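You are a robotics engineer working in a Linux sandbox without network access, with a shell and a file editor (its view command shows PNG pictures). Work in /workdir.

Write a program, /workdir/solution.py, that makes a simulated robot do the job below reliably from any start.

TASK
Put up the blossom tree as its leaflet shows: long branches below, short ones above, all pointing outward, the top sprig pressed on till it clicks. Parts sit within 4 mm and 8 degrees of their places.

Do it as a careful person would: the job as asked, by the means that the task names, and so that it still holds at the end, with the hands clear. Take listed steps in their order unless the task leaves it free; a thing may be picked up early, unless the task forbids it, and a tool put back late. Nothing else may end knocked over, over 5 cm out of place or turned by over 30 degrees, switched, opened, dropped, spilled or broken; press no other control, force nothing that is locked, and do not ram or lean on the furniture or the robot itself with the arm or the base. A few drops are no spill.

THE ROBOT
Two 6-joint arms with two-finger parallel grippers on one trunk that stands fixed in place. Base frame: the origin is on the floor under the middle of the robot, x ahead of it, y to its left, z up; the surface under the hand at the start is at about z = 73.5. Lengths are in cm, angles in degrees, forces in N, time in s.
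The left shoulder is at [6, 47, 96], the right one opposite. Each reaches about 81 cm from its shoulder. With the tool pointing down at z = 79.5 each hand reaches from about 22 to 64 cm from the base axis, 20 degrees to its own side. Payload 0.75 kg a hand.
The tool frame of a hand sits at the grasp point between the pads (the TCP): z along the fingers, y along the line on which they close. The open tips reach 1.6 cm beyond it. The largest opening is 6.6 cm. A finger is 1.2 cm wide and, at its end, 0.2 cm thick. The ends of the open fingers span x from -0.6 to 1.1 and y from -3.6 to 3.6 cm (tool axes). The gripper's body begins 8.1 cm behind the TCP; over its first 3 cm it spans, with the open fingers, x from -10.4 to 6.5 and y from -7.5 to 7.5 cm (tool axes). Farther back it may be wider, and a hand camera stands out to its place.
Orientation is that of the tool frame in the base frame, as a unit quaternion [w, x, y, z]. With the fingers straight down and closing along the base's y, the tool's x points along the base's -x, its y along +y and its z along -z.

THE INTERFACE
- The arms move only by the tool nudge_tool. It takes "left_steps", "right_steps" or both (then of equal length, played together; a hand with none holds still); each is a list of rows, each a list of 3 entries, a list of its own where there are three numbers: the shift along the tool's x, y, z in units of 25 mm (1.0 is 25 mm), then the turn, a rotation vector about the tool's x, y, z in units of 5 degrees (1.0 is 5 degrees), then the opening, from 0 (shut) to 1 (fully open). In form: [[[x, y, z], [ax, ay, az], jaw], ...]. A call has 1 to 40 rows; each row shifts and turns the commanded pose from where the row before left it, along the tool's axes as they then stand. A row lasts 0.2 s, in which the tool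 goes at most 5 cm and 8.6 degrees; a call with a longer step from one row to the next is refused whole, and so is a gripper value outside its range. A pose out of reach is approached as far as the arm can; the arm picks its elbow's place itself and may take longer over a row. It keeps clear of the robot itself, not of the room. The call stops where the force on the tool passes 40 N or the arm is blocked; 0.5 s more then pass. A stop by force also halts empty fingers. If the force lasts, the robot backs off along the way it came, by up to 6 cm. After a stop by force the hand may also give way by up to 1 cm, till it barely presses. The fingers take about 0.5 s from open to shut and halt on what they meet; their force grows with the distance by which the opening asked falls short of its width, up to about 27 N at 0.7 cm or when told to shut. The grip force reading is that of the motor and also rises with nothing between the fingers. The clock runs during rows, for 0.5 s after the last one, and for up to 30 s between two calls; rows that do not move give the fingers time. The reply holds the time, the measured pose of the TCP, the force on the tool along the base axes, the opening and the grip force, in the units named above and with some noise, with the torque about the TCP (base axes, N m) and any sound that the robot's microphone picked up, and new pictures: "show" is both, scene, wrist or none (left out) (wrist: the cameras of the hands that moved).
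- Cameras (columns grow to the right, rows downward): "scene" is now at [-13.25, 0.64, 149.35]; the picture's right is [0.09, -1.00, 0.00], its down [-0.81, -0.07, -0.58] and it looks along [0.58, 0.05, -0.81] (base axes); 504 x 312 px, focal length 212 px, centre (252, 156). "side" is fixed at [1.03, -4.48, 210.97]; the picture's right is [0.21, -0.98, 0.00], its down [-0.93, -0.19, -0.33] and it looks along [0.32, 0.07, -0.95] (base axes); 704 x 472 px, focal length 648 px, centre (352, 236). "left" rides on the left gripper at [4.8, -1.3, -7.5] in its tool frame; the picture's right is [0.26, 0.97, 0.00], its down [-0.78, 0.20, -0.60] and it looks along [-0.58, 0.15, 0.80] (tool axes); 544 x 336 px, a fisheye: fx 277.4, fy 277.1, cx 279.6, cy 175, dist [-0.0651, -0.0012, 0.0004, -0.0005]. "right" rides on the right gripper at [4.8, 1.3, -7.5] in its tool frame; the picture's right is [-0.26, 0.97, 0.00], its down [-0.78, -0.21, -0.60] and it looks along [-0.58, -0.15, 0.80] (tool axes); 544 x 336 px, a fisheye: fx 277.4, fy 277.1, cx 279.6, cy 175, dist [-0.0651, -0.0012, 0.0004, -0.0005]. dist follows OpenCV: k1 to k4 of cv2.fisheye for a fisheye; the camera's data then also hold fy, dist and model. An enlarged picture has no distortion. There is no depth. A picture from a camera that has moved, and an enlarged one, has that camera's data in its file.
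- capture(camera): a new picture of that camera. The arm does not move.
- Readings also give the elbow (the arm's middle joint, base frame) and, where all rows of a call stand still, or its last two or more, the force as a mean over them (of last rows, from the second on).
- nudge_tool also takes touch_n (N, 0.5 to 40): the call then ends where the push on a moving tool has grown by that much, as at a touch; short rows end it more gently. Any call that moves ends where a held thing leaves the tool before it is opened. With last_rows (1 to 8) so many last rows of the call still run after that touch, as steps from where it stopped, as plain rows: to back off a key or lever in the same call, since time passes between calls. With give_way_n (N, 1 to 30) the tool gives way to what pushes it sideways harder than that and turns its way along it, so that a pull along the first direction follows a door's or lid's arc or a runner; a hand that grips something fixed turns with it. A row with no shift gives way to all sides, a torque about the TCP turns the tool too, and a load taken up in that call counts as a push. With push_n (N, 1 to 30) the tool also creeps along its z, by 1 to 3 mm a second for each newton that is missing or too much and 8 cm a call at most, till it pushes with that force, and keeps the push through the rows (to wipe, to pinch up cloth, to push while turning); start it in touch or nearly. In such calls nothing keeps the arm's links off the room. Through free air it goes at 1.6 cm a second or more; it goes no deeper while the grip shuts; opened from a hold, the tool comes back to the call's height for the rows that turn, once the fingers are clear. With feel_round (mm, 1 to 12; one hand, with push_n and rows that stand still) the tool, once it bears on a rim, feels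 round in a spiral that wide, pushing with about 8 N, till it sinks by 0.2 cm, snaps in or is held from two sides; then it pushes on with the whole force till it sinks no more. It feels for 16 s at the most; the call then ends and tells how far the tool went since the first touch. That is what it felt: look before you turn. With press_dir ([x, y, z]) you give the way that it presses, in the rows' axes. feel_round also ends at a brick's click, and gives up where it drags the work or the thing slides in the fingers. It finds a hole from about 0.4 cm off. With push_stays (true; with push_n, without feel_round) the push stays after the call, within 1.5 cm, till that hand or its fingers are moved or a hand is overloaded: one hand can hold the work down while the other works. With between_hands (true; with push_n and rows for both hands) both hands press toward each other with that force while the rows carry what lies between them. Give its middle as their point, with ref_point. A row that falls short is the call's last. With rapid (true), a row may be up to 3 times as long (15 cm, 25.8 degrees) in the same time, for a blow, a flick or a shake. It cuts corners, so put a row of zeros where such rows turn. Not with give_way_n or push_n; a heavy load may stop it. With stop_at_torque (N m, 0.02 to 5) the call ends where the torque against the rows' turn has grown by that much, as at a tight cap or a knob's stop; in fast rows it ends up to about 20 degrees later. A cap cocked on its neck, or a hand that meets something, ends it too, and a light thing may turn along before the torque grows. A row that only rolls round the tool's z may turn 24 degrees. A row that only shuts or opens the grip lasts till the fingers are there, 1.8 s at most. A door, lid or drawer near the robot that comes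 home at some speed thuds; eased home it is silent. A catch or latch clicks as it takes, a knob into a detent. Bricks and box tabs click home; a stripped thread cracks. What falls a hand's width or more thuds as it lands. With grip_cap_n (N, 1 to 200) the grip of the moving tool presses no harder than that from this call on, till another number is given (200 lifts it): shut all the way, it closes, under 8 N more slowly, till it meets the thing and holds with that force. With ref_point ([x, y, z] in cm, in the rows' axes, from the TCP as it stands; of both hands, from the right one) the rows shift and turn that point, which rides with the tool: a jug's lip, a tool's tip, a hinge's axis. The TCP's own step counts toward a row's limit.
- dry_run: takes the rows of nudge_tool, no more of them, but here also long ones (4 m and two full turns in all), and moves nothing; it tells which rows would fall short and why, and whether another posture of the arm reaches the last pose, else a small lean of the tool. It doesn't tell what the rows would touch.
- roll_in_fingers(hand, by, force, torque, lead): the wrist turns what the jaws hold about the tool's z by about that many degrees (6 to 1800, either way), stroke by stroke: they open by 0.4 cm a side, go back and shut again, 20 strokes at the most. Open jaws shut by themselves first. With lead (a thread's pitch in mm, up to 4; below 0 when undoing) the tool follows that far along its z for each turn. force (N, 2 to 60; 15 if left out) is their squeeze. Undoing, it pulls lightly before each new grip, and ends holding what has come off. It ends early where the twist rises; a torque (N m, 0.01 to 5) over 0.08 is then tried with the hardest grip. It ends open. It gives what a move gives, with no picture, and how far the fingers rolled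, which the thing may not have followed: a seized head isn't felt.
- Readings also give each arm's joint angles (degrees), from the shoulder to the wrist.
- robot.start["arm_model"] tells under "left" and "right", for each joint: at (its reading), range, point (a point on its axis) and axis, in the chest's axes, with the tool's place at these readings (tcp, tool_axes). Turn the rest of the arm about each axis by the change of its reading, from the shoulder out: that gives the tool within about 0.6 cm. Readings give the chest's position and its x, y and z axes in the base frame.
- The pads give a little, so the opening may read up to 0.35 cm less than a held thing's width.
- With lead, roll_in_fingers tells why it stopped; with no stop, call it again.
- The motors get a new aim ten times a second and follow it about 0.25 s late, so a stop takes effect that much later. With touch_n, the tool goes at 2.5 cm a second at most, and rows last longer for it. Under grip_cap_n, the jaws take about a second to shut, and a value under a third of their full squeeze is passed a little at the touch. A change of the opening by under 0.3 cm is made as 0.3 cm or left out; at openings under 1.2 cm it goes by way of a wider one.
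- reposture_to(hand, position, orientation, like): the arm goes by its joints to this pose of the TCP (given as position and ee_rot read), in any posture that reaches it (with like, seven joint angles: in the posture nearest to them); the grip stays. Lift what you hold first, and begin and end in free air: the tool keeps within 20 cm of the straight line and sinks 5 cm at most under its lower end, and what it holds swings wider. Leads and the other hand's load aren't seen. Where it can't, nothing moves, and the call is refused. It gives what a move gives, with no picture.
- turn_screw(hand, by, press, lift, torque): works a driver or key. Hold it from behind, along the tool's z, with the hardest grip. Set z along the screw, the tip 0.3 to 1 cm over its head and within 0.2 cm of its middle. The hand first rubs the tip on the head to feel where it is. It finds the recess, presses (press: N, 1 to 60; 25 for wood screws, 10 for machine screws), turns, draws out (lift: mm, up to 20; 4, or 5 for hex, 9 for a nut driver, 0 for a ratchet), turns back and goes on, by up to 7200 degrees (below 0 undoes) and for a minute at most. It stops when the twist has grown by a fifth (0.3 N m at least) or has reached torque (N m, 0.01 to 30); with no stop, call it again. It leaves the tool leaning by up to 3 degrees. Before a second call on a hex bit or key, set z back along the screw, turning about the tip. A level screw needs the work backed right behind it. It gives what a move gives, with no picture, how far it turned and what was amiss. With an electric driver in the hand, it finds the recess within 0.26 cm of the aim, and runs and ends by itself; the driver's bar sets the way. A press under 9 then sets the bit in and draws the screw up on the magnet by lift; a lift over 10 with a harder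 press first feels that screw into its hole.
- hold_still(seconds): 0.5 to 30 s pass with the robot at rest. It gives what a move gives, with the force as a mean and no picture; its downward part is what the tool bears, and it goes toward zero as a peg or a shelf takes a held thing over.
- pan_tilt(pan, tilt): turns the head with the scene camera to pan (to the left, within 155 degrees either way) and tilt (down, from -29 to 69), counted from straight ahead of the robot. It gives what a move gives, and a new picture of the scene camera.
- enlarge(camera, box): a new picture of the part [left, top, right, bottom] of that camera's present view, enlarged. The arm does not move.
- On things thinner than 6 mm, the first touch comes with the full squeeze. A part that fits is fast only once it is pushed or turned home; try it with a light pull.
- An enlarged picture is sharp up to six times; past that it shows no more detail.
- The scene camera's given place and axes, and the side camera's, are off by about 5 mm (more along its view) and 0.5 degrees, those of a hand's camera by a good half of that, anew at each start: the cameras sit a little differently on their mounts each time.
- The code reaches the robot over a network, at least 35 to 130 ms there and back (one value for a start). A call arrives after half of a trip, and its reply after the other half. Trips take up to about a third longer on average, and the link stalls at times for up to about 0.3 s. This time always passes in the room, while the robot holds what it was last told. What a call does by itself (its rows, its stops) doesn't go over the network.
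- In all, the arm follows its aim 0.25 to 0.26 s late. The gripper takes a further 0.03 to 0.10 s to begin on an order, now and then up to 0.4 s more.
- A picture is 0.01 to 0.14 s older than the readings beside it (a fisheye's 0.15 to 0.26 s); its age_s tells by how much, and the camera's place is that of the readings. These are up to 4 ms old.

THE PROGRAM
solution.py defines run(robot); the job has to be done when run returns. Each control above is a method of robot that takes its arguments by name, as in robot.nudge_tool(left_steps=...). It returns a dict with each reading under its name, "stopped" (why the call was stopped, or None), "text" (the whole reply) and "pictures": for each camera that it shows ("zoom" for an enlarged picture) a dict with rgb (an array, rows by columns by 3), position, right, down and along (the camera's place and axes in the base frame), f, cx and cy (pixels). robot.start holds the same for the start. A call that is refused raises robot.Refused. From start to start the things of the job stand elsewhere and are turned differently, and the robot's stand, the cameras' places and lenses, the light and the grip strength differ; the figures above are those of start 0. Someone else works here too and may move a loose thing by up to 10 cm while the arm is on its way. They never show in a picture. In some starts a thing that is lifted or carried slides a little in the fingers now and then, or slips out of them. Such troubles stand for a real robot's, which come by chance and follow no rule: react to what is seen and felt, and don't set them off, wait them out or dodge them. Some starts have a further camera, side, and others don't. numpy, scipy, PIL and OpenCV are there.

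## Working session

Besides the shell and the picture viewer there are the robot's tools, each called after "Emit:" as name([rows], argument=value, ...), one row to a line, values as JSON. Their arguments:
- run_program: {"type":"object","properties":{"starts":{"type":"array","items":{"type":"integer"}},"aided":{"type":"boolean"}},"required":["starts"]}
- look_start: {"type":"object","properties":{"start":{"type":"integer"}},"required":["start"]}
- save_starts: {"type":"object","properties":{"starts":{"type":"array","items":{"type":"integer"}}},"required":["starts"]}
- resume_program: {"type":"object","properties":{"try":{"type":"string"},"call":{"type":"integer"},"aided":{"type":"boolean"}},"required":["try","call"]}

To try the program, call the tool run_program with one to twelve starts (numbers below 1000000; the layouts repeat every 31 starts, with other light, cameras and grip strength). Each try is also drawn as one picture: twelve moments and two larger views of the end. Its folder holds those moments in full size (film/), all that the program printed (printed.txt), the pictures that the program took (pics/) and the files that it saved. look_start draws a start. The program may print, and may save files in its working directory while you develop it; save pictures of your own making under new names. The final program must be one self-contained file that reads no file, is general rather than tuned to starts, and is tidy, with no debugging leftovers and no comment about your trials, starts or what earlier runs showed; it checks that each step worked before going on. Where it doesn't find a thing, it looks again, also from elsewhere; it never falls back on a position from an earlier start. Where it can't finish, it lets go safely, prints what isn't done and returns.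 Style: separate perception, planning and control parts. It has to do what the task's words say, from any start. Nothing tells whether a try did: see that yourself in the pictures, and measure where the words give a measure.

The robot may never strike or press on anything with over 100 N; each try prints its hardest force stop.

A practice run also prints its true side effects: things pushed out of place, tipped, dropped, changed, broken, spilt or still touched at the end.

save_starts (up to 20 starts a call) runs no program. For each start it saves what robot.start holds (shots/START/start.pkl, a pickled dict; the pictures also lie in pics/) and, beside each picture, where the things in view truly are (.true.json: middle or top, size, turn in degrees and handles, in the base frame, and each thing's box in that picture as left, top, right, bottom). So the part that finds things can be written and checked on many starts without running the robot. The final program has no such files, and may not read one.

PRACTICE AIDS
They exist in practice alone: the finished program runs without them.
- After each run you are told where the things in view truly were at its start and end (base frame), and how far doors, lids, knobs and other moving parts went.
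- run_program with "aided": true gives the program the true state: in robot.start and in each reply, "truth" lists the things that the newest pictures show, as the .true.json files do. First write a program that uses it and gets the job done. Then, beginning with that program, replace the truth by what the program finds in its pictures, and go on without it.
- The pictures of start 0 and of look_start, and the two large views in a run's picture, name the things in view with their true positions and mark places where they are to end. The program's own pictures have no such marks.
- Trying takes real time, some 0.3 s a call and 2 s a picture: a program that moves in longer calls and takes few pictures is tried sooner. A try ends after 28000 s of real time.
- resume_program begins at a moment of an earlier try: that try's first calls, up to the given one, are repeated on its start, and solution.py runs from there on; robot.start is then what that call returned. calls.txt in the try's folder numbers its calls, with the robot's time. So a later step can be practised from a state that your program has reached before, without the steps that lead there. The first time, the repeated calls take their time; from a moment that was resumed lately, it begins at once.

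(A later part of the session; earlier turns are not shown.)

Emit:
run_program(starts=[51,52,53,54,55,56,57,58,59,60,61,84])

```text
start 51: the program ran to its end; ended at 1200 s after 713 calls; force stops 0; side effects: none; picture: runs/042_start51/film.png
truly, at the start (base frame, cm): blue glazed pot middle [49.2, 0.1, 77.1], turned -93.0 degrees; tree trunk middle [31.7, 1.0, 82.9], turned -93.0 degrees; long branch middle [30.7, 21.0, 78.8], turned 87.0 degrees; long branch middle [39.9, 20.5, 78.8], turned 87.0 degrees; long branch middle [49.1, 20.0, 78.8], turned 87.0 degrees; long branch middle [62.9, 30.8, 75.1], turned -48.0 degrees; short branch middle [36.4, -23.0, 76.4], turned 174.0 degrees; short branch middle [37.9, -7.9, 76.4], turned 176.0 degrees; short branch middle [49.7, -20.3, 76.4], turned -87.0 degrees; top sprig middle [59.9, -8.5, 75.5], turned -52.0 degrees; blossom tree work board middle [55.2, -0.2, 75.4], turned -93.0 degrees
truly, at the end (base frame, cm): blue glazed pot middle [49.3, 0.0, 77.1], turned -93.0 degrees; tree trunk middle [49.3, 0.0, 85.0], turned -92.0 degrees; long branch middle [56.9, 7.1, 86.4], turned 43.0 degrees; long branch middle [41.6, -7.1, 86.6], turned -137.0 degrees; long branch middle [42.2, 7.6, 87.4], turned 133.0 degrees; long branch middle [56.4, -7.6, 87.2], turned -47.0 degrees; short branch middle [55.0, 1.6, 92.3], turned 18.0 degrees; short branch middle [48.8, -5.9, 91.5], turned -92.0 degrees; short branch middle [43.8, 2.5, 91.9], turned 158.0 degrees; top sprig middle [49.0, 0.0, 95.8], turned -177.0 degrees
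Setback: the short does not go down.
Setback: the short does not go down.
Setback: the short does not go down.
Setback: the short does not go down.
DONE
off 0.00/0.0 0.00/0.0 0.00/0.0 0.00/0.0 0.00/0.0 0.00/0.0 0.00/0.0 0.00/0.0 cpu 150 wall 1903

start 52: the program ran to its end; ended at 837 s after 517 calls; force stops 1, the hardest at 40 N; side effects: mai branch5 on the floor; picture: runs/042_start52/film.png
truly, at the start (base frame, cm): blue glazed pot middle [50.7, -6.2, 77.1], turned 26.0 degrees; tree trunk middle [33.6, 1.7, 82.7], turned 164.0 degrees; long branch middle [30.5, 16.6, 78.8], turned 90.0 degrees; long branch middle [39.7, 16.6, 78.8], turned 90.0 degrees; long branch middle [48.9, 16.5, 78.8], turned 90.0 degrees; long branch middle [62.0, 12.9, 75.9], turned 102.0 degrees; short branch middle [36.3, -14.7, 76.4], turned 47.0 degrees; short branch middle [21.5, -35.0, 75.1], turned -129.0 degrees; short branch middle [39.4, -24.0, 76.4], turned -153.0 degrees; top sprig middle [55.3, -22.4, 75.5], turned 89.0 degrees; blossom tree work board middle [55.9, -3.5, 75.4], turned -90.0 degrees
truly, at the end (base frame, cm): blue glazed pot middle [50.7, -6.2, 77.1], turned 26.0 degrees; tree trunk middle [50.7, -6.2, 85.0], turned 25.0 degrees; long branch middle [60.5, -9.8, 86.6], turned -20.0 degrees; long branch middle [40.9, -2.7, 86.4], turned 160.0 degrees; long branch middle [47.1, -16.0, 87.4], turned -110.0 degrees; long branch middle [54.3, 3.6, 87.2], turned 70.0 degrees; short branch middle [36.3, -14.7, 76.4], turned 47.0 degrees; short branch middle [10.9, -15.3, 6.0], turned -123.0 degrees; short branch middle [39.4, -24.0, 76.4], turned -153.0 degrees; top sprig middle [55.3, -22.4, 75.5], turned 89.0 degrees
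Setback: the trunk and its seat can't be made out together.
Setback: the right arm stopped: stopped in row 1 (right hand): the force on the tool passed its limit at 40 N (the readings are from after the stop); the commanded pose is now the measured one.
Giving up not found: short
Not mounted: short, short, short, sprig
off 0.00/0.0 0.00/0.0 0.00/0.0 0.00/0.0 cpu 144 wall 1369

start 53: the program ran to its end; ended at 904 s after 529 calls; force stops 0; side effects: none; picture: runs/042_start53/film.png
truly, at the start (base frame, cm): blue glazed pot middle [48.0, 3.1, 77.1], turned 58.0 degrees; tree trunk middle [31.5, 17.0, 78.8], turned 2.0 degrees; long branch middle [33.3, 27.6, 75.4], turned 124.0 degrees; long branch middle [40.4, 21.4, 78.8], turned 92.0 degrees; long branch middle [49.6, 21.7, 78.8], turned 92.0 degrees; long branch middle [60.3, 29.6, 75.3], turned 80.0 degrees; short branch middle [60.0, -15.2, 76.4], turned 161.0 degrees; short branch middle [26.1, -8.1, 75.3], turned -172.0 degrees; short branch middle [41.0, -10.8, 75.8], turned 42.0 degrees; top sprig middle [51.2, -25.1, 75.5], turned -48.0 degrees; blossom tree work board middle [57.4, 2.0, 75.4], turned -88.0 degrees
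truly, at the end (base frame, cm): blue glazed pot middle [48.0, 3.1, 77.1], turned 58.0 degrees; tree trunk middle [48.0, 3.1, 85.0], turned -122.0 degrees; long branch middle [58.2, 5.5, 86.4], turned 13.0 degrees; long branch middle [50.4, -7.0, 87.2], turned -77.0 degrees; long branch middle [45.6, 13.3, 87.4], turned 103.0 degrees; long branch middle [37.8, 0.8, 86.6], turned -167.0 degrees; short branch middle [44.6, -1.8, 91.5], turned -122.0 degrees; short branch middle [53.8, 1.7, 92.3], turned -12.0 degrees; short branch middle [44.5, 8.0, 91.9], turned 128.0 degrees; top sprig middle [48.0, 3.4, 95.8], turned 96.0 degrees
DONE
off 0.00/0.0 0.00/0.0 0.00/0.0 0.00/0.0 0.00/0.0 0.00/0.0 0.00/0.0 0.00/0.0 cpu 141 wall 1508

start 54: the program ran to its end; ended at 927 s after 554 calls; force stops 0; side effects: none; picture: runs/042_start54/film.png
truly, at the start (base frame, cm): blue glazed pot middle [55.8, -1.8, 77.1], turned -63.0 degrees; tree trunk middle [40.7, -6.6, 82.9], turned -89.0 degrees; long branch middle [39.1, 6.0, 76.8], turned -75.0 degrees; long branch middle [47.4, 13.5, 78.8], turned 91.0 degrees; long branch middle [56.5, 19.1, 75.5], turned 90.0 degrees; long branch middle [60.2, -16.7, 76.0], turned 167.0 degrees; short branch middle [37.2, -20.7, 76.0], turned 30.0 degrees; short branch middle [40.0, -28.3, 76.4], turned 172.0 degrees; short branch middle [57.6, -33.3, 75.3], turned -96.0 degrees; top sprig middle [46.9, -16.7, 75.5], turned 146.0 degrees; blossom tree work board middle [64.2, -6.0, 75.4], turned -89.0 degrees
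truly, at the end (base frame, cm): blue glazed pot middle [51.4, -7.5, 77.1], turned -59.0 degrees; tree trunk middle [51.4, -7.5, 85.0], turned 33.0 degrees; long branch middle [53.7, 2.7, 87.2], turned 78.0 degrees; long branch middle [41.3, -5.3, 86.4], turned 168.0 degrees; long branch middle [61.6, -9.7, 86.6], turned -12.0 degrees; long branch middle [49.2, -17.7, 87.4], turned -102.0 degrees; short branch middle [52.6, -13.4, 91.9], turned -77.0 degrees; short branch middle [46.8, -3.7, 92.3], turned 143.0 degrees; short branch middle [56.6, -4.4, 91.5], turned 33.0 degrees; top sprig middle [51.3, -7.3, 95.8], turned 124.0 degrees
truly, parts that move: red gift box front wall turns from 90 (shut) to 0 (open) degrees: 0 at the start, 0 to 0 on the way, 0 at the end; red gift box right front ear turns from 90 (shut) to 0 (open) degrees: -0 at the start, -0 to -0 on the way, -0 at the end; red gift box left front ear turns from 90 (shut) to 0 (open) degrees: -0 at the start, -0 to -0 on the way, -0 at the end
DONE
off 0.00/0.0 0.00/0.0 0.00/0.0 0.00/0.0 0.00/0.0 0.00/0.0 0.00/0.0 0.00/0.0 cpu 153 wall 1465

start 55: the program ran to its end; ended at 944 s after 546 calls; force stops 0; side effects: none; picture: runs/042_start55/film.png
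truly, at the start (base frame, cm): blue glazed pot middle [56.9, 6.7, 77.1], turned 85.0 degrees; tree trunk middle [35.9, -11.1, 82.7], turned -1.0 degrees; long branch middle [29.3, 20.6, 78.8], turned 92.0 degrees; long branch middle [38.5, 20.9, 78.8], turned 92.0 degrees; long branch middle [47.7, 21.2, 78.8], turned 92.0 degrees; long branch middle [56.9, 21.5, 78.8], turned 92.0 degrees; short branch middle [44.0, -17.3, 76.4], turned 170.0 degrees; short branch middle [47.1, -5.1, 76.4], turned 159.0 degrees; short branch middle [56.6, -9.6, 76.4], turned -51.0 degrees; top sprig middle [35.0, 7.7, 75.5], turned 48.0 degrees; blossom tree work board middle [55.5, 1.6, 75.4], turned -88.0 degrees
truly, at the end (base frame, cm): blue glazed pot middle [56.9, 6.7, 77.1], turned 85.0 degrees; tree trunk middle [56.9, 6.7, 85.0], turned 84.0 degrees; long branch middle [48.9, 0.1, 86.4], turned -141.0 degrees; long branch middle [65.0, 13.3, 86.6], turned 39.0 degrees; long branch middle [63.5, -1.4, 87.4], turned -51.0 degrees; long branch middle [50.3, 14.8, 87.2], turned 129.0 degrees; short branch middle [62.2, 3.9, 91.9], turned -26.0 degrees; short branch middle [51.1, 5.4, 92.3], turned -166.0 degrees; short branch middle [57.7, 12.6, 91.5], turned 84.0 degrees; top sprig middle [56.7, 6.8, 95.8], turned 153.0 degrees
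DONE
off 0.00/0.0 0.00/0.0 0.00/0.0 0.00/0.0 0.00/0.0 0.00/0.0 0.00/0.0 0.00/0.0 cpu 116 wall 1444

start 56: the program ran to its end; ended at 843 s after 506 calls; force stops 0; side effects: none; picture: runs/042_start56/film.png
truly, at the start (base frame, cm): blue glazed pot middle [51.4, 4.6, 77.1], turned 170.0 degrees; tree trunk middle [36.2, 8.1, 82.7], turned -65.0 degrees; long branch middle [31.5, 27.0, 75.5], turned 87.0 degrees; long branch middle [41.7, 22.2, 78.8], turned 89.0 degrees; long branch middle [50.8, 21.9, 78.8], turned 89.0 degrees; long branch middle [60.0, 21.7, 78.8], turned 89.0 degrees; short branch middle [28.4, -17.1, 76.0], turned 91.0 degrees; short branch middle [44.0, -19.9, 76.4], turned 107.0 degrees; short branch middle [51.9, -28.3, 75.9], turned -93.0 degrees; top sprig middle [42.1, -7.9, 75.5], turned -159.0 degrees; blossom tree work board middle [57.5, 1.9, 75.4], turned -91.0 degrees
truly, at the end (base frame, cm): blue glazed pot middle [51.4, 4.6, 77.1], turned 170.0 degrees; tree trunk middle [51.4, 4.6, 85.0], turned -12.0 degrees; long branch middle [42.7, -1.1, 87.4], turned -147.0 degrees; long branch middle [45.7, 13.3, 86.4], turned 123.0 degrees; long branch middle [57.1, -4.1, 86.6], turned -57.0 degrees; long branch middle [60.2, 10.3, 87.2], turned 33.0 degrees; short branch middle [50.8, 10.5, 92.3], turned 98.0 degrees; short branch middle [48.0, -0.3, 91.9], turned -122.0 degrees; short branch middle [57.2, 3.1, 91.5], turned -12.0 degrees; top sprig middle [51.2, 4.8, 95.8], turned 145.0 degrees
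DONE
off 0.00/0.0 0.00/0.0 0.00/0.0 0.00/0.0 0.00/0.0 0.00/0.0 0.00/0.0 0.00/0.0 cpu 104 wall 1327

start 57: the program ran to its end; ended at 866 s after 491 calls; force stops 0; side effects: none; picture: runs/042_start57/film.png
truly, at the start (base frame, cm): blue glazed pot middle [48.8, -5.7, 77.1], turned 41.0 degrees; tree trunk middle [32.0, -6.3, 82.7], turned -4.0 degrees; long branch middle [30.7, 30.0, 75.3], turned -128.0 degrees; long branch middle [34.2, 7.5, 77.2], turned 151.0 degrees; long branch middle [50.1, 18.7, 78.8], turned 91.0 degrees; long branch middle [60.5, 26.4, 75.4], turned 81.0 degrees; short branch middle [28.2, -28.9, 75.5], turned 97.0 degrees; short branch middle [39.0, -33.8, 75.5], turned 70.0 degrees; short branch middle [49.9, -30.1, 75.5], turned 127.0 degrees; top sprig middle [57.1, -20.5, 75.5], turned 145.0 degrees; blossom tree work board middle [57.6, -1.0, 75.4], turned -89.0 degrees
truly, at the end (base frame, cm): blue glazed pot middle [48.8, -5.7, 77.1], turned 41.0 degrees; tree trunk middle [48.8, -5.7, 85.0], turned -49.0 degrees; long branch middle [49.6, 4.7, 86.4], turned 86.0 degrees; long branch middle [48.1, -16.1, 86.6], turned -94.0 degrees; long branch middle [38.4, -4.9, 87.4], turned 176.0 degrees; long branch middle [59.2, -6.5, 87.2], turned -4.0 degrees; short branch middle [51.9, -0.6, 92.3], turned 61.0 degrees; short branch middle [52.5, -10.4, 91.5], turned -49.0 degrees; short branch middle [43.2, -7.6, 91.9], turned -159.0 degrees; top sprig middle [48.6, -5.7, 95.8], turned 175.0 degrees
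Setback: the right arm can't reach that far.
DONE
off 0.00/0.0 0.00/0.0 0.00/0.0 0.00/0.0 0.00/0.0 0.00/0.0 0.00/0.0 0.00/0.0 cpu 119 wall 1323

start 58: the program ran to its end; ended at 928 s after 543 calls; force stops 0; side effects: none; picture: runs/042_start58/film.png
truly, at the start (base frame, cm): blue glazed pot middle [53.0, -3.4, 77.1], turned 23.0 degrees; tree trunk middle [33.8, -15.5, 78.7], turned -87.0 degrees; long branch middle [37.0, 16.1, 77.1], turned 105.0 degrees; long branch middle [42.6, 19.8, 78.8], turned 92.0 degrees; long branch middle [52.9, 14.3, 77.2], turned 128.0 degrees; long branch middle [59.0, 15.9, 77.1], turned -104.0 degrees; short branch middle [39.2, -21.7, 76.0], turned -12.0 degrees; short branch middle [47.3, -21.1, 76.4], turned 110.0 degrees; short branch middle [62.2, -29.9, 75.5], turned 4.0 degrees; top sprig middle [64.2, -18.4, 75.5], turned 141.0 degrees; blossom tree work board middle [59.5, 0.4, 75.4], turned -88.0 degrees
truly, at the end (base frame, cm): blue glazed pot middle [53.0, -3.5, 77.1], turned 23.0 degrees; tree trunk middle [53.0, -3.5, 85.0], turned -158.0 degrees; long branch middle [62.6, -7.5, 86.4], turned -23.0 degrees; long branch middle [43.4, 0.6, 86.6], turned 157.0 degrees; long branch middle [57.1, 6.2, 87.4], turned 67.0 degrees; long branch middle [49.0, -13.1, 87.2], turned -113.0 degrees; short branch middle [53.1, 2.5, 91.9], turned 92.0 degrees; short branch middle [56.8, -8.1, 92.3], turned -48.0 degrees; short branch middle [47.4, -5.5, 91.5], turned -158.0 degrees; top sprig middle [52.9, -3.3, 95.8], turned 129.0 degrees
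truly, parts that move: red gift box front wall turns from 90 (shut) to 0 (open) degrees: 0 at the start, 0 to 0 on the way, 0 at the end; red gift box left front ear turns from 90 (shut) to 0 (open) degrees: -0 at the start, -0 to -0 on the way, -0 at the end; red gift box right front ear turns from 90 (shut) to 0 (open) degrees: -0 at the start, -0 to -0 on the way, -0 at the end
Setback: the left hand's camera has seen too little.
DONE
off 0.00/0.0 0.00/0.0 0.00/0.0 0.00/0.0 0.00/0.0 0.00/0.0 0.00/0.0 0.00/0.0 cpu 145 wall 1458

start 59: the program ran to its end; ended at 899 s after 517 calls; force stops 0; side effects: none; picture: runs/042_start59/film.png
truly, at the start (base frame, cm): blue glazed pot middle [46.6, -6.4, 77.1], turned -124.0 degrees; tree trunk middle [36.3, -35.6, 81.8], turned -85.0 degrees; long branch middle [26.0, 10.4, 76.5], turned -112.0 degrees; long branch middle [24.3, -6.2, 76.6], turned -132.0 degrees; long branch middle [50.7, 12.6, 78.8], turned 90.0 degrees; long branch middle [59.9, 12.6, 78.8], turned 90.0 degrees; short branch middle [55.6, -21.4, 76.4], turned -72.0 degrees; short branch middle [40.7, -27.9, 76.0], turned 144.0 degrees; short branch middle [49.4, -25.8, 78.7], turned -90.0 degrees; top sprig middle [58.1, -31.3, 75.5], turned 178.0 degrees; blossom tree work board middle [57.7, -7.3, 75.4], turned -90.0 degrees
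truly, at the end (base frame, cm): blue glazed pot middle [46.6, -6.4, 77.1], turned -124.0 degrees; tree trunk middle [46.6, -6.4, 85.0], turned -34.0 degrees; long branch middle [36.4, -8.4, 87.4], turned -169.0 degrees; long branch middle [48.6, -16.6, 86.6], turned -79.0 degrees; long branch middle [44.6, 3.8, 86.4], turned 101.0 degrees; long branch middle [56.8, -4.4, 87.2], turned 11.0 degrees; short branch middle [48.3, -0.7, 92.3], turned 76.0 degrees; short branch middle [41.6, -9.7, 91.9], turned -144.0 degrees; short branch middle [51.4, -9.9, 91.5], turned -34.0 degrees; top sprig middle [46.7, -6.2, 95.8], turned 67.0 degrees
DONE
off 0.00/0.0 0.00/0.0 0.00/0.0 0.00/0.0 0.00/0.0 0.00/0.0 0.00/0.0 0.00/0.0 cpu 119 wall 1409

start 60: the program ran to its end; ended at 1174 s after 615 calls; force stops 0; side effects: none; picture: runs/042_start60/film.png
truly, at the start (base frame, cm): blue glazed pot middle [53.5, -3.1, 77.1], turned -124.0 degrees; tree trunk middle [36.6, -5.5, 82.9], turned -89.0 degrees; long branch middle [35.5, 19.2, 75.5], turned 111.0 degrees; long branch middle [43.6, 14.5, 78.8], turned 91.0 degrees; long branch middle [52.8, 14.6, 78.8], turned 91.0 degrees; long branch middle [62.0, 14.7, 78.8], turned 91.0 degrees; short branch middle [31.5, -25.8, 76.3], turned -154.0 degrees; short branch middle [39.2, -16.3, 75.8], turned -173.0 degrees; short branch middle [54.9, -17.5, 76.4], turned 146.0 degrees; top sprig middle [64.8, -18.4, 75.5], turned -106.0 degrees; blossom tree work board middle [60.1, -5.2, 75.4], turned -89.0 degrees
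truly, at the end (base frame, cm): blue glazed pot middle [53.5, -3.0, 77.1], turned -124.0 degrees; tree trunk middle [53.5, -3.0, 85.0], turned 145.0 degrees; long branch middle [63.7, -1.1, 87.4], turned 10.0 degrees; long branch middle [43.2, -4.9, 87.2], turned -170.0 degrees; long branch middle [51.6, 7.2, 86.6], turned 100.0 degrees; long branch middle [55.4, -13.3, 86.4], turned -80.0 degrees; short branch middle [51.8, -8.7, 92.3], turned -105.0 degrees; short branch middle [48.7, 0.6, 91.5], turned 145.0 degrees; short branch middle [58.5, 0.3, 91.9], turned 35.0 degrees; top sprig middle [53.4, -2.8, 95.8], turned 102.0 degrees
truly, parts that move: red gift box front wall turns from 90 (shut) to 0 (open) degrees: 0 at the start, 0 to 0 on the way, 0 at the end; red gift box left front ear turns from 90 (shut) to 0 (open) degrees: -0 at the start, -0 to -0 on the way, -0 at the end; red gift box right front ear turns from 90 (shut) to 0 (open) degrees: -0 at the start, -0 to -0 on the way, -0 at the end
Setback: the trunk and its seat can't be made out together.
Setback: the left hand was held up on its way.
Setback: the left hand was held up on its way.
Setback: the left arm stopped: stopped in row 10 (left hand): the held thing left the tool; the commanded pose is now the measured one.
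Setback: the right arm did not get where it was sent.
DONE
off 0.00/0.0 0.00/0.0 0.00/0.0 0.00/0.0 0.00/0.0 0.00/0.0 0.00/0.0 0.00/0.0 cpu 165 wall 1832

start 61: the program ran to its end; ended at 869 s after 510 calls; force stops 0; side effects: none; picture: runs/042_start61/film.png
truly, at the start (base frame, cm): blue glazed pot middle [59.7, -11.5, 77.1], turned 164.0 degrees; tree trunk middle [43.6, -1.3, 82.7], turned -30.0 degrees; long branch middle [34.0, 13.9, 78.8], turned 90.0 degrees; long branch middle [43.2, 13.9, 78.8], turned 90.0 degrees; long branch middle [57.1, 6.5, 77.1], turned -71.0 degrees; long branch middle [58.3, 27.1, 75.1], turned 147.0 degrees; short branch middle [30.4, -6.7, 75.9], turned 129.0 degrees; short branch middle [34.0, -34.6, 75.8], turned -158.0 degrees; short branch middle [56.2, -38.5, 75.5], turned -27.0 degrees; top sprig middle [38.4, -15.8, 75.5], turned -141.0 degrees; blossom tree work board middle [59.5, -6.0, 75.4], turned -90.0 degrees
truly, at the end (base frame, cm): blue glazed pot middle [56.2, -11.9, 77.1], turned -180.0 degrees; tree trunk middle [56.2, -11.9, 85.0], turned -1.0 degrees; long branch middle [63.5, -19.4, 86.6], turned -46.0 degrees; long branch middle [63.6, -4.7, 87.2], turned 44.0 degrees; long branch middle [48.9, -4.5, 86.4], turned 134.0 degrees; long branch middle [48.7, -19.2, 87.4], turned -136.0 degrees; short branch middle [53.8, -17.4, 91.9], turned -111.0 degrees; short branch middle [62.1, -12.3, 91.5], turned -1.0 degrees; short branch middle [54.4, -6.2, 92.3], turned 109.0 degrees; top sprig middle [56.1, -11.7, 95.8], turned 111.0 degrees
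truly, parts that move: red gift box left front ear turns from 90 (shut) to 0 (open) degrees: -0 at the start, -0 to -0 on the way, -0 at the end; red gift box front wall turns from 90 (shut) to 0 (open) degrees: 0 at the start, 0 to 0 on the way, 0 at the end; red gift box right front ear turns from 90 (shut) to 0 (open) degrees: -0 at the start, -0 to -0 on the way, -0 at the end
Setback: the long is not home yet.
DONE
off 0.00/0.0 0.00/0.0 0.00/0.0 0.00/0.0 0.00/0.0 0.00/0.0 0.00/0.0 0.00/0.0 cpu 119 wall 1383

start 84: the program ran to its end; ended at 828 s after 464 calls; force stops 0; side effects: none; picture: runs/042_start84/film.png
truly, at the start (base frame, cm): blue glazed pot middle [48.0, 3.1, 77.1], turned 58.0 degrees; tree trunk middle [31.5, 17.0, 78.8], turned 2.0 degrees; long branch middle [33.3, 27.6, 75.4], turned 124.0 degrees; long branch middle [40.4, 21.4, 78.8], turned 92.0 degrees; long branch middle [49.6, 21.7, 78.8], turned 92.0 degrees; long branch middle [60.3, 29.6, 75.3], turned 80.0 degrees; short branch middle [60.0, -15.2, 76.4], turned 161.0 degrees; short branch middle [26.1, -8.1, 75.3], turned -172.0 degrees; short branch middle [41.0, -10.8, 75.8], turned 42.0 degrees; top sprig middle [51.2, -25.2, 75.5], turned -48.0 degrees; blossom tree work board middle [57.4, 2.0, 75.4], turned -88.0 degrees
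truly, at the end (base frame, cm): blue glazed pot middle [48.0, 3.1, 77.1], turned 58.0 degrees; tree trunk middle [48.0, 3.1, 85.0], turned 148.0 degrees; long branch middle [58.2, 5.5, 87.4], turned 13.0 degrees; long branch middle [50.4, -7.0, 86.4], turned -77.0 degrees; long branch middle [45.6, 13.3, 86.6], turned 103.0 degrees; long branch middle [37.9, 0.7, 87.2], turned -167.0 degrees; short branch middle [46.5, -2.7, 92.3], turned -102.0 degrees; short branch middle [52.8, 6.6, 91.9], turned 38.0 degrees; short branch middle [43.1, 6.5, 91.5], turned 148.0 degrees; top sprig middle [47.9, 3.3, 95.8], turned 117.0 degrees
DONE
off 0.00/0.0 0.00/0.0 0.00/0.0 0.00/0.0 0.00/0.0 0.00/0.0 0.00/0.0 0.00/0.0 cpu 104 wall 1278
```

```bash
cd /workdir; ls runs | tail -20; grep -E "SETBACK|pick_up|draw_out|hand_over|insert|lay_down|slide_tree|poke |push_in|revisit|search|heard|shut |!!" runs/042_start52/log.txt | head -100
```

```text
040_start24
040_start25
040_start26
040_start27
040_start28
040_start29
040_start30
041_start22
042_start51
042_start52
042_start53
042_start54
042_start55
042_start56
042_start57
042_start58
042_start59
042_start60
042_start61
042_start84
[74 158s] pick_up trunk right site0 cost 0.3
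[79 177s]  shut right 2.13 33.0
[80 179s]  slide pick_up [-0.63 -0.29  0.26] 0.6d F [-1.0, -1.2, -5.2]
[82 179s] insert trunk  [ 60  44  63 -64  71 -80]
[96 217s]  SETBACK the trunk and its seat can't be made out together
[97 220s]  shut right 2.13 33.3
[112 238s] insert trunk  [ 60  44  63 -63  71 -80]
[140 282s] pick_up long left site2 cost 8.9
[147 301s]  shut left 0.89 33.1
[150 303s] insert long  [ 48  40  94  20 -32  76]
[173 333s] pick_up long left site0 cost 1.0
[178 347s]  shut left 1.35 9.9
[178 347s]  draw_out long
[184 354s]   shut left 1.27 33.2
[186 354s] insert long  [  58   48   51  -21   57 -134]
[211 389s] pick_up long left site0 cost 5.1
[216 402s]  shut left 1.35 9.5
[216 402s]  draw_out long
[222 410s]   shut left 1.27 32.6
[224 410s] hand_over long site2 [  74   46   57  -38   64 -101] [31 22 98 51 63 11]
[232 429s]  shut right 0.89 33.0
[237 432s] insert long  [27 49 51 37 64 30]
[261 459s] pick_up long left site0 cost 11.0
[266 472s]  shut left 1.35 9.7
[266 472s]  draw_out long
[272 479s]   shut left 1.27 33.0
[274 479s] hand_over long site3 [  59   34   77   40   30 -150] [ 30  30  74  43  91 -30]
[281 495s]  shut right 0.93 33.4
[286 498s] insert long  [  53   39  118 -140   78 -127]
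[311 533s] pick_up short right site2 cost 3.8
[317 553s]  !! nudge_tool stopped in row 1 (right hand): the force on the tool passed its limit at 40 N (the readings are from after the stop); the commanded pose is now the measured one heard: thud
[317 553s]  SETBACK the right arm stopped: stopped in row 1 (right hand): the force on the tool passed its limit at 40 N (the readings are from after the stop); the commanded pose is now the measured one
[332 567s] search ['short']
[376 626s] search ['short']
[428 708s] search ['short']
[472 769s] search ['short']
[516 832s] search ['short']
```

```bash
cd /workdir; ls runs/042_start52 runs/042_start52/ov runs/042_start52/ck | head -150; cat runs/042_start52/printed.txt | tail -30
```

```text
runs/042_start52:
calls.txt
ck
cmds.pkl
dump
film
film.png
log.txt
ov
pics
printed.txt
solution.py

runs/042_start52/ck:
110.pkl
14.pkl
140.pkl
150.pkl
173.pkl
186.pkl
211.pkl
224.pkl
237.pkl
261.pkl
274.pkl
286.pkl
311.pkl
332.pkl
364.pkl
416.pkl
460.pkl
504.pkl
517.pkl
82.pkl

runs/042_start52/ov:
0014_parts.jpg
0014_pot.jpg
0014_trunk.jpg
0016_trunk.jpg
0018_trunk.jpg
0020_trunk.jpg
0022_pot.jpg
0024_trunk.jpg
0026_trunk.jpg
0029_trunk.jpg
0031_trunk.jpg
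0033_trunk.jpg
0035_pot.jpg
0037_trunk.jpg
0042_parts.jpg
0046_parts.jpg
0050_parts.jpg
0054_parts.jpg
0058_trunk.jpg
0062_parts.jpg
0066_parts.jpg
0070_parts.jpg
0074_parts.jpg
0076_trunk.jpg
0082_trunk.jpg
0088_trunk_pot.jpg
0092_trunk_pot.jpg
0096_trunk_pot.jpg
0110_parts.jpg
0110_pot.jpg
0112_trunk.jpg
0117_trunk_pot.jpg
0121_trunk_pot.jpg
0125_trunk_pot.jpg
0134_trunk_pot.jpg
0140_pot.jpg
0140_trunk.jpg
0142_long.jpg
0150_long.jpg
0156_long_trunk.jpg
0160_long_trunk.jpg
0167_long_trunk.jpg
0173_long.jpg
0173_trunk.jpg
0175_long.jpg
0186_long.jpg
0192_long_trunk.jpg
0196_long_trunk.jpg
0205_long_trunk.jpg
0211_long.jpg
0211_trunk.jpg
0213_long.jpg
0224_long.jpg
0229_long.jpg
0237_long.jpg
0242_long_trunk.jpg
0246_long_trunk.jpg
0255_long_trunk.jpg
0261_long.jpg
0261_trunk.jpg
0263_long.jpg
0274_long.jpg
0278_long.jpg
0286_long.jpg
0292_long_trunk.jpg
0296_long_trunk.jpg
0305_long_trunk.jpg
0311_long.jpg
0311_trunk.jpg
0314_short.jpg
0332_parts.jpg
0332_pot.jpg
0332_trunk.jpg
0334_parts.jpg
0336_parts.jpg
0338_parts.jpg
0340_parts.jpg
0342_parts.jpg
0344_parts.jpg
0346_parts.jpg
0348_parts.jpg
0350_parts.jpg
0352_parts.jpg
0364_parts.jpg
0364_pot.jpg
0364_trunk.jpg
0368_parts.jpg
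0372_parts.jpg
0376_parts.jpg
0378_parts.jpg
0380_parts.jpg
0382_parts.jpg
0384_parts.jpg
0388_parts.jpg
0392_parts.jpg
0394_parts.jpg
0396_parts.jpg
0398_parts.jpg
0400_parts.jpg
0402_parts.jpg
0404_parts.jpg
0416_parts.jpg
0416_pot.jpg
0416_trunk.jpg
0420_parts.jpg
0424_parts.jpg
0428_parts.jpg
0430_parts.jpg
0432_parts.jpg
0434_parts.jpg
0436_parts.jpg
0438_parts.jpg
0440_parts.jpg
0442_parts.jpg
Setback: the trunk and its seat can't be made out together.
Setback: the right arm stopped: stopped in row 1 (right hand): the force on the tool passed its limit at 40 N (the readings are from after the stop); the commanded pose is now the measured one.
Giving up not found: short
Not mounted: short, short, short, sprig
off 0.00/0.0 0.00/0.0 0.00/0.0 0.00/0.0 cpu 144 wall 1369
```

```bash
cd /workdir; grep -n "" runs/042_start52/log.txt | sed -n '/\[30[0-9] /,/\[34[0-9] /p' | cut -c1-260 | head -80; sed -n '305,335p' runs/042_start52/calls.txt | cut -c1-260
```

```text
215:[301 525s]   settle 0.11 0.2d -> 0.19 0.3d in 4
216:[305 527s]   obs l:lo 13/14 r:lo 12/17 s:lo 14/14 l:tr 72/80 r:tr 41/51 s:tr 50/66 -> long 0.01cm 0.3d  trunk 0.02cm 0.4d 
217:[305 527s]   offset [-0.02 -0.02  1.28] [-0.1  0.  -0.3] F [-3.0, -3.4, 2.8]
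218:[305 527s]  fix long 
219:[311 533s]   obs l:tr 71/81 r:tr 43/52 s:tr 47/65 -> trunk 0.01cm 0.1d 
220:[311 533s]   obs l:lo 15/16 r:lo 12/15 s:lo 15/16 -> long 0.17cm 1.9d 
221:[311 533s]   offset [-0.05 -0.    0.03] [ 0.   1.9 -0. ] F None
222:[311 533s] ---- step short cpu 82
223:[311 533s] seats [0.   0.65 0.59]
224:[311 533s] pick_up short right site2 cost 3.8
225:[314 548s]  obs r:sh 10/16 -> short 0.10cm 0.6d 
226:[315 550s]  settle 0.18 0.3d -> 0.18 0.3d in 0
227:[316 552s]  slide come_up [-0.    0.13 -0.4 ] 0.3d F [5.1, -2.0, 8.9]
228:[317 553s]  !! nudge_tool stopped in row 1 (right hand): the force on the tool passed its limit at 40 N (the readings are from after the stop); the commanded pose is now the measured one heard: thud
229:[317 553s]  SETBACK the right arm stopped: stopped in row 1 (right hand): the force on the tool passed its limit at 40 N (the readings are from after the stop); the commanded pose is now the measured one
230:[317 553s] stand_clear
231:[317 553s]  retreat left
232:[317 553s]  retreat right
233:[319 557s]  park right
234:[319 557s]   anchor right [0. 0. 0. 0. 0. 0.]
235:[321 562s]  park left
236:[322 566s] survey
237:[332 567s]  obs s:po 80/88 -> pot 0.21cm 0.1d 
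238:[332 567s]  obs s:tr 91/119 -> trunk 0.01cm 0.1d 
239:[332 567s]  parts  sure 3 of 3
240:[332 567s] ---- step short cpu 86
241:[332 567s] search ['short']
242:[334 572s]  parts  sure 3 of 3
243:[336 575s]  parts  sure 3 of 3
244:[338 577s]  parts  sure 3 of 3
245:[340 579s]  parts  sure 3 of 3
305 526.9 s enlarge
306 529.3 s nudge_tool
307 531.1 s nudge_tool
308 532.9 s nudge_tool
309 533.0 s enlarge
310 533.1 s enlarge
311 533.1 s enlarge
312 545.1 s nudge_tool
313 548.3 s nudge_tool
314 548.4 s enlarge
315 550.1 s nudge_tool
316 551.6 s nudge_tool
317 552.8 s nudge_tool
318 554.2 s nudge_tool
319 556.6 s nudge_tool
320 557.4 s reposture_to
321 561.5 s nudge_tool
322 565.7 s nudge_tool
323 566.9 s pan_tilt
324 566.9 s enlarge
325 567.0 s enlarge
326 567.1 s enlarge
327 567.1 s enlarge
328 567.2 s enlarge
329 567.3 s enlarge
330 567.4 s enlarge
331 567.4 s enlarge
332 567.5 s enlarge
333 572.2 s nudge_tool
334 572.3 s enlarge
335 574.8 s nudge_tool
```

View /workdir/runs/042_start52/film.png

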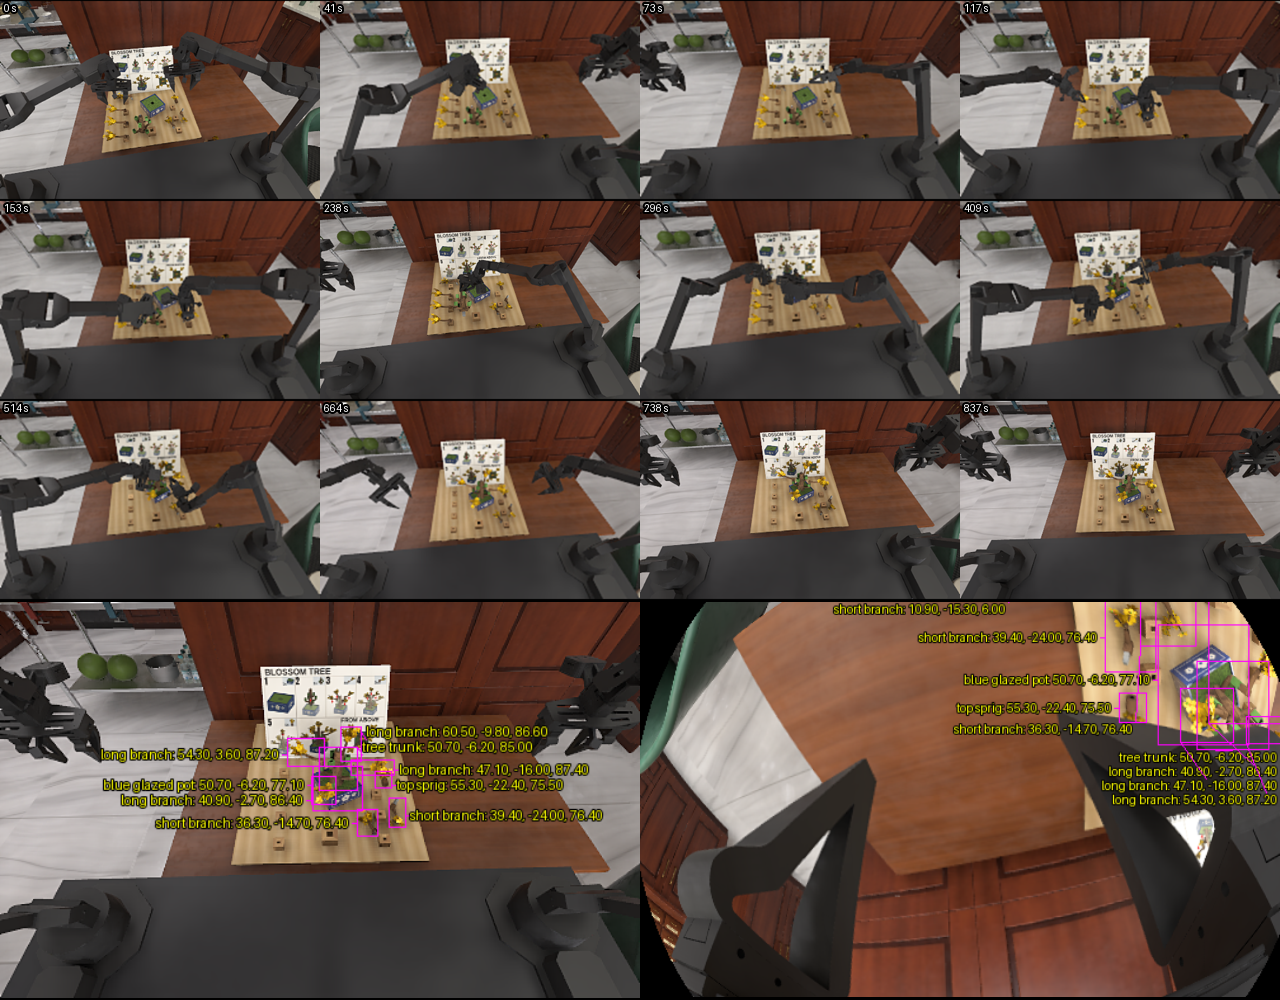

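View /workdir/runs/042_start52/ov/0314_short.jpg

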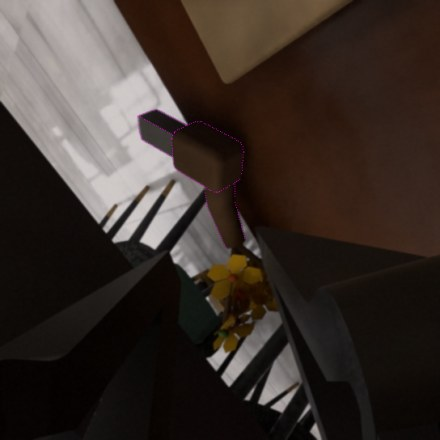

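```bash
cd /workdir; ls runs/042_start52/film runs/042_start52/pics | head -30; ls runs/042_start52/pics | grep -E "^3[01]" ; grep -E "SETBACK|pick_up|draw_out|hand_over|insert|lay_down|slide_tree|poke |push_in|revisit|search|heard|shut |!!" runs/040_start21/printed.txt | head; ls runs/040_start21; ls shots | tr '\n' ' '
```

```text
runs/042_start52/film:
00_0s.png
01_41s.png
02_73s.png
03_117s.png
04_153s.png
05_238s.png
06_296s.png
07_409s.png
08_514s.png
09_664s.png
10_738s.png
11_837s.png

runs/042_start52/pics:
000_left.json
000_left.png
000_right.json
000_right.png
000_scene.json
000_scene.png
000_side.json
000_side.png
006_scene.json
006_scene.png
007_zoom.json
007_zoom.png
008_zoom.json
008_zoom.png
009_zoom.json
309_zoom.json
309_zoom.png
310_zoom.json
310_zoom.png
314_zoom.json
314_zoom.png
315_zoom.json
315_zoom.png
calls.txt
film
film.png
pics
printed.txt
solution.py
0 1 10 11 12 13 14 15 16 17 18 19 2 3 4 5 6 7 8 9 
```

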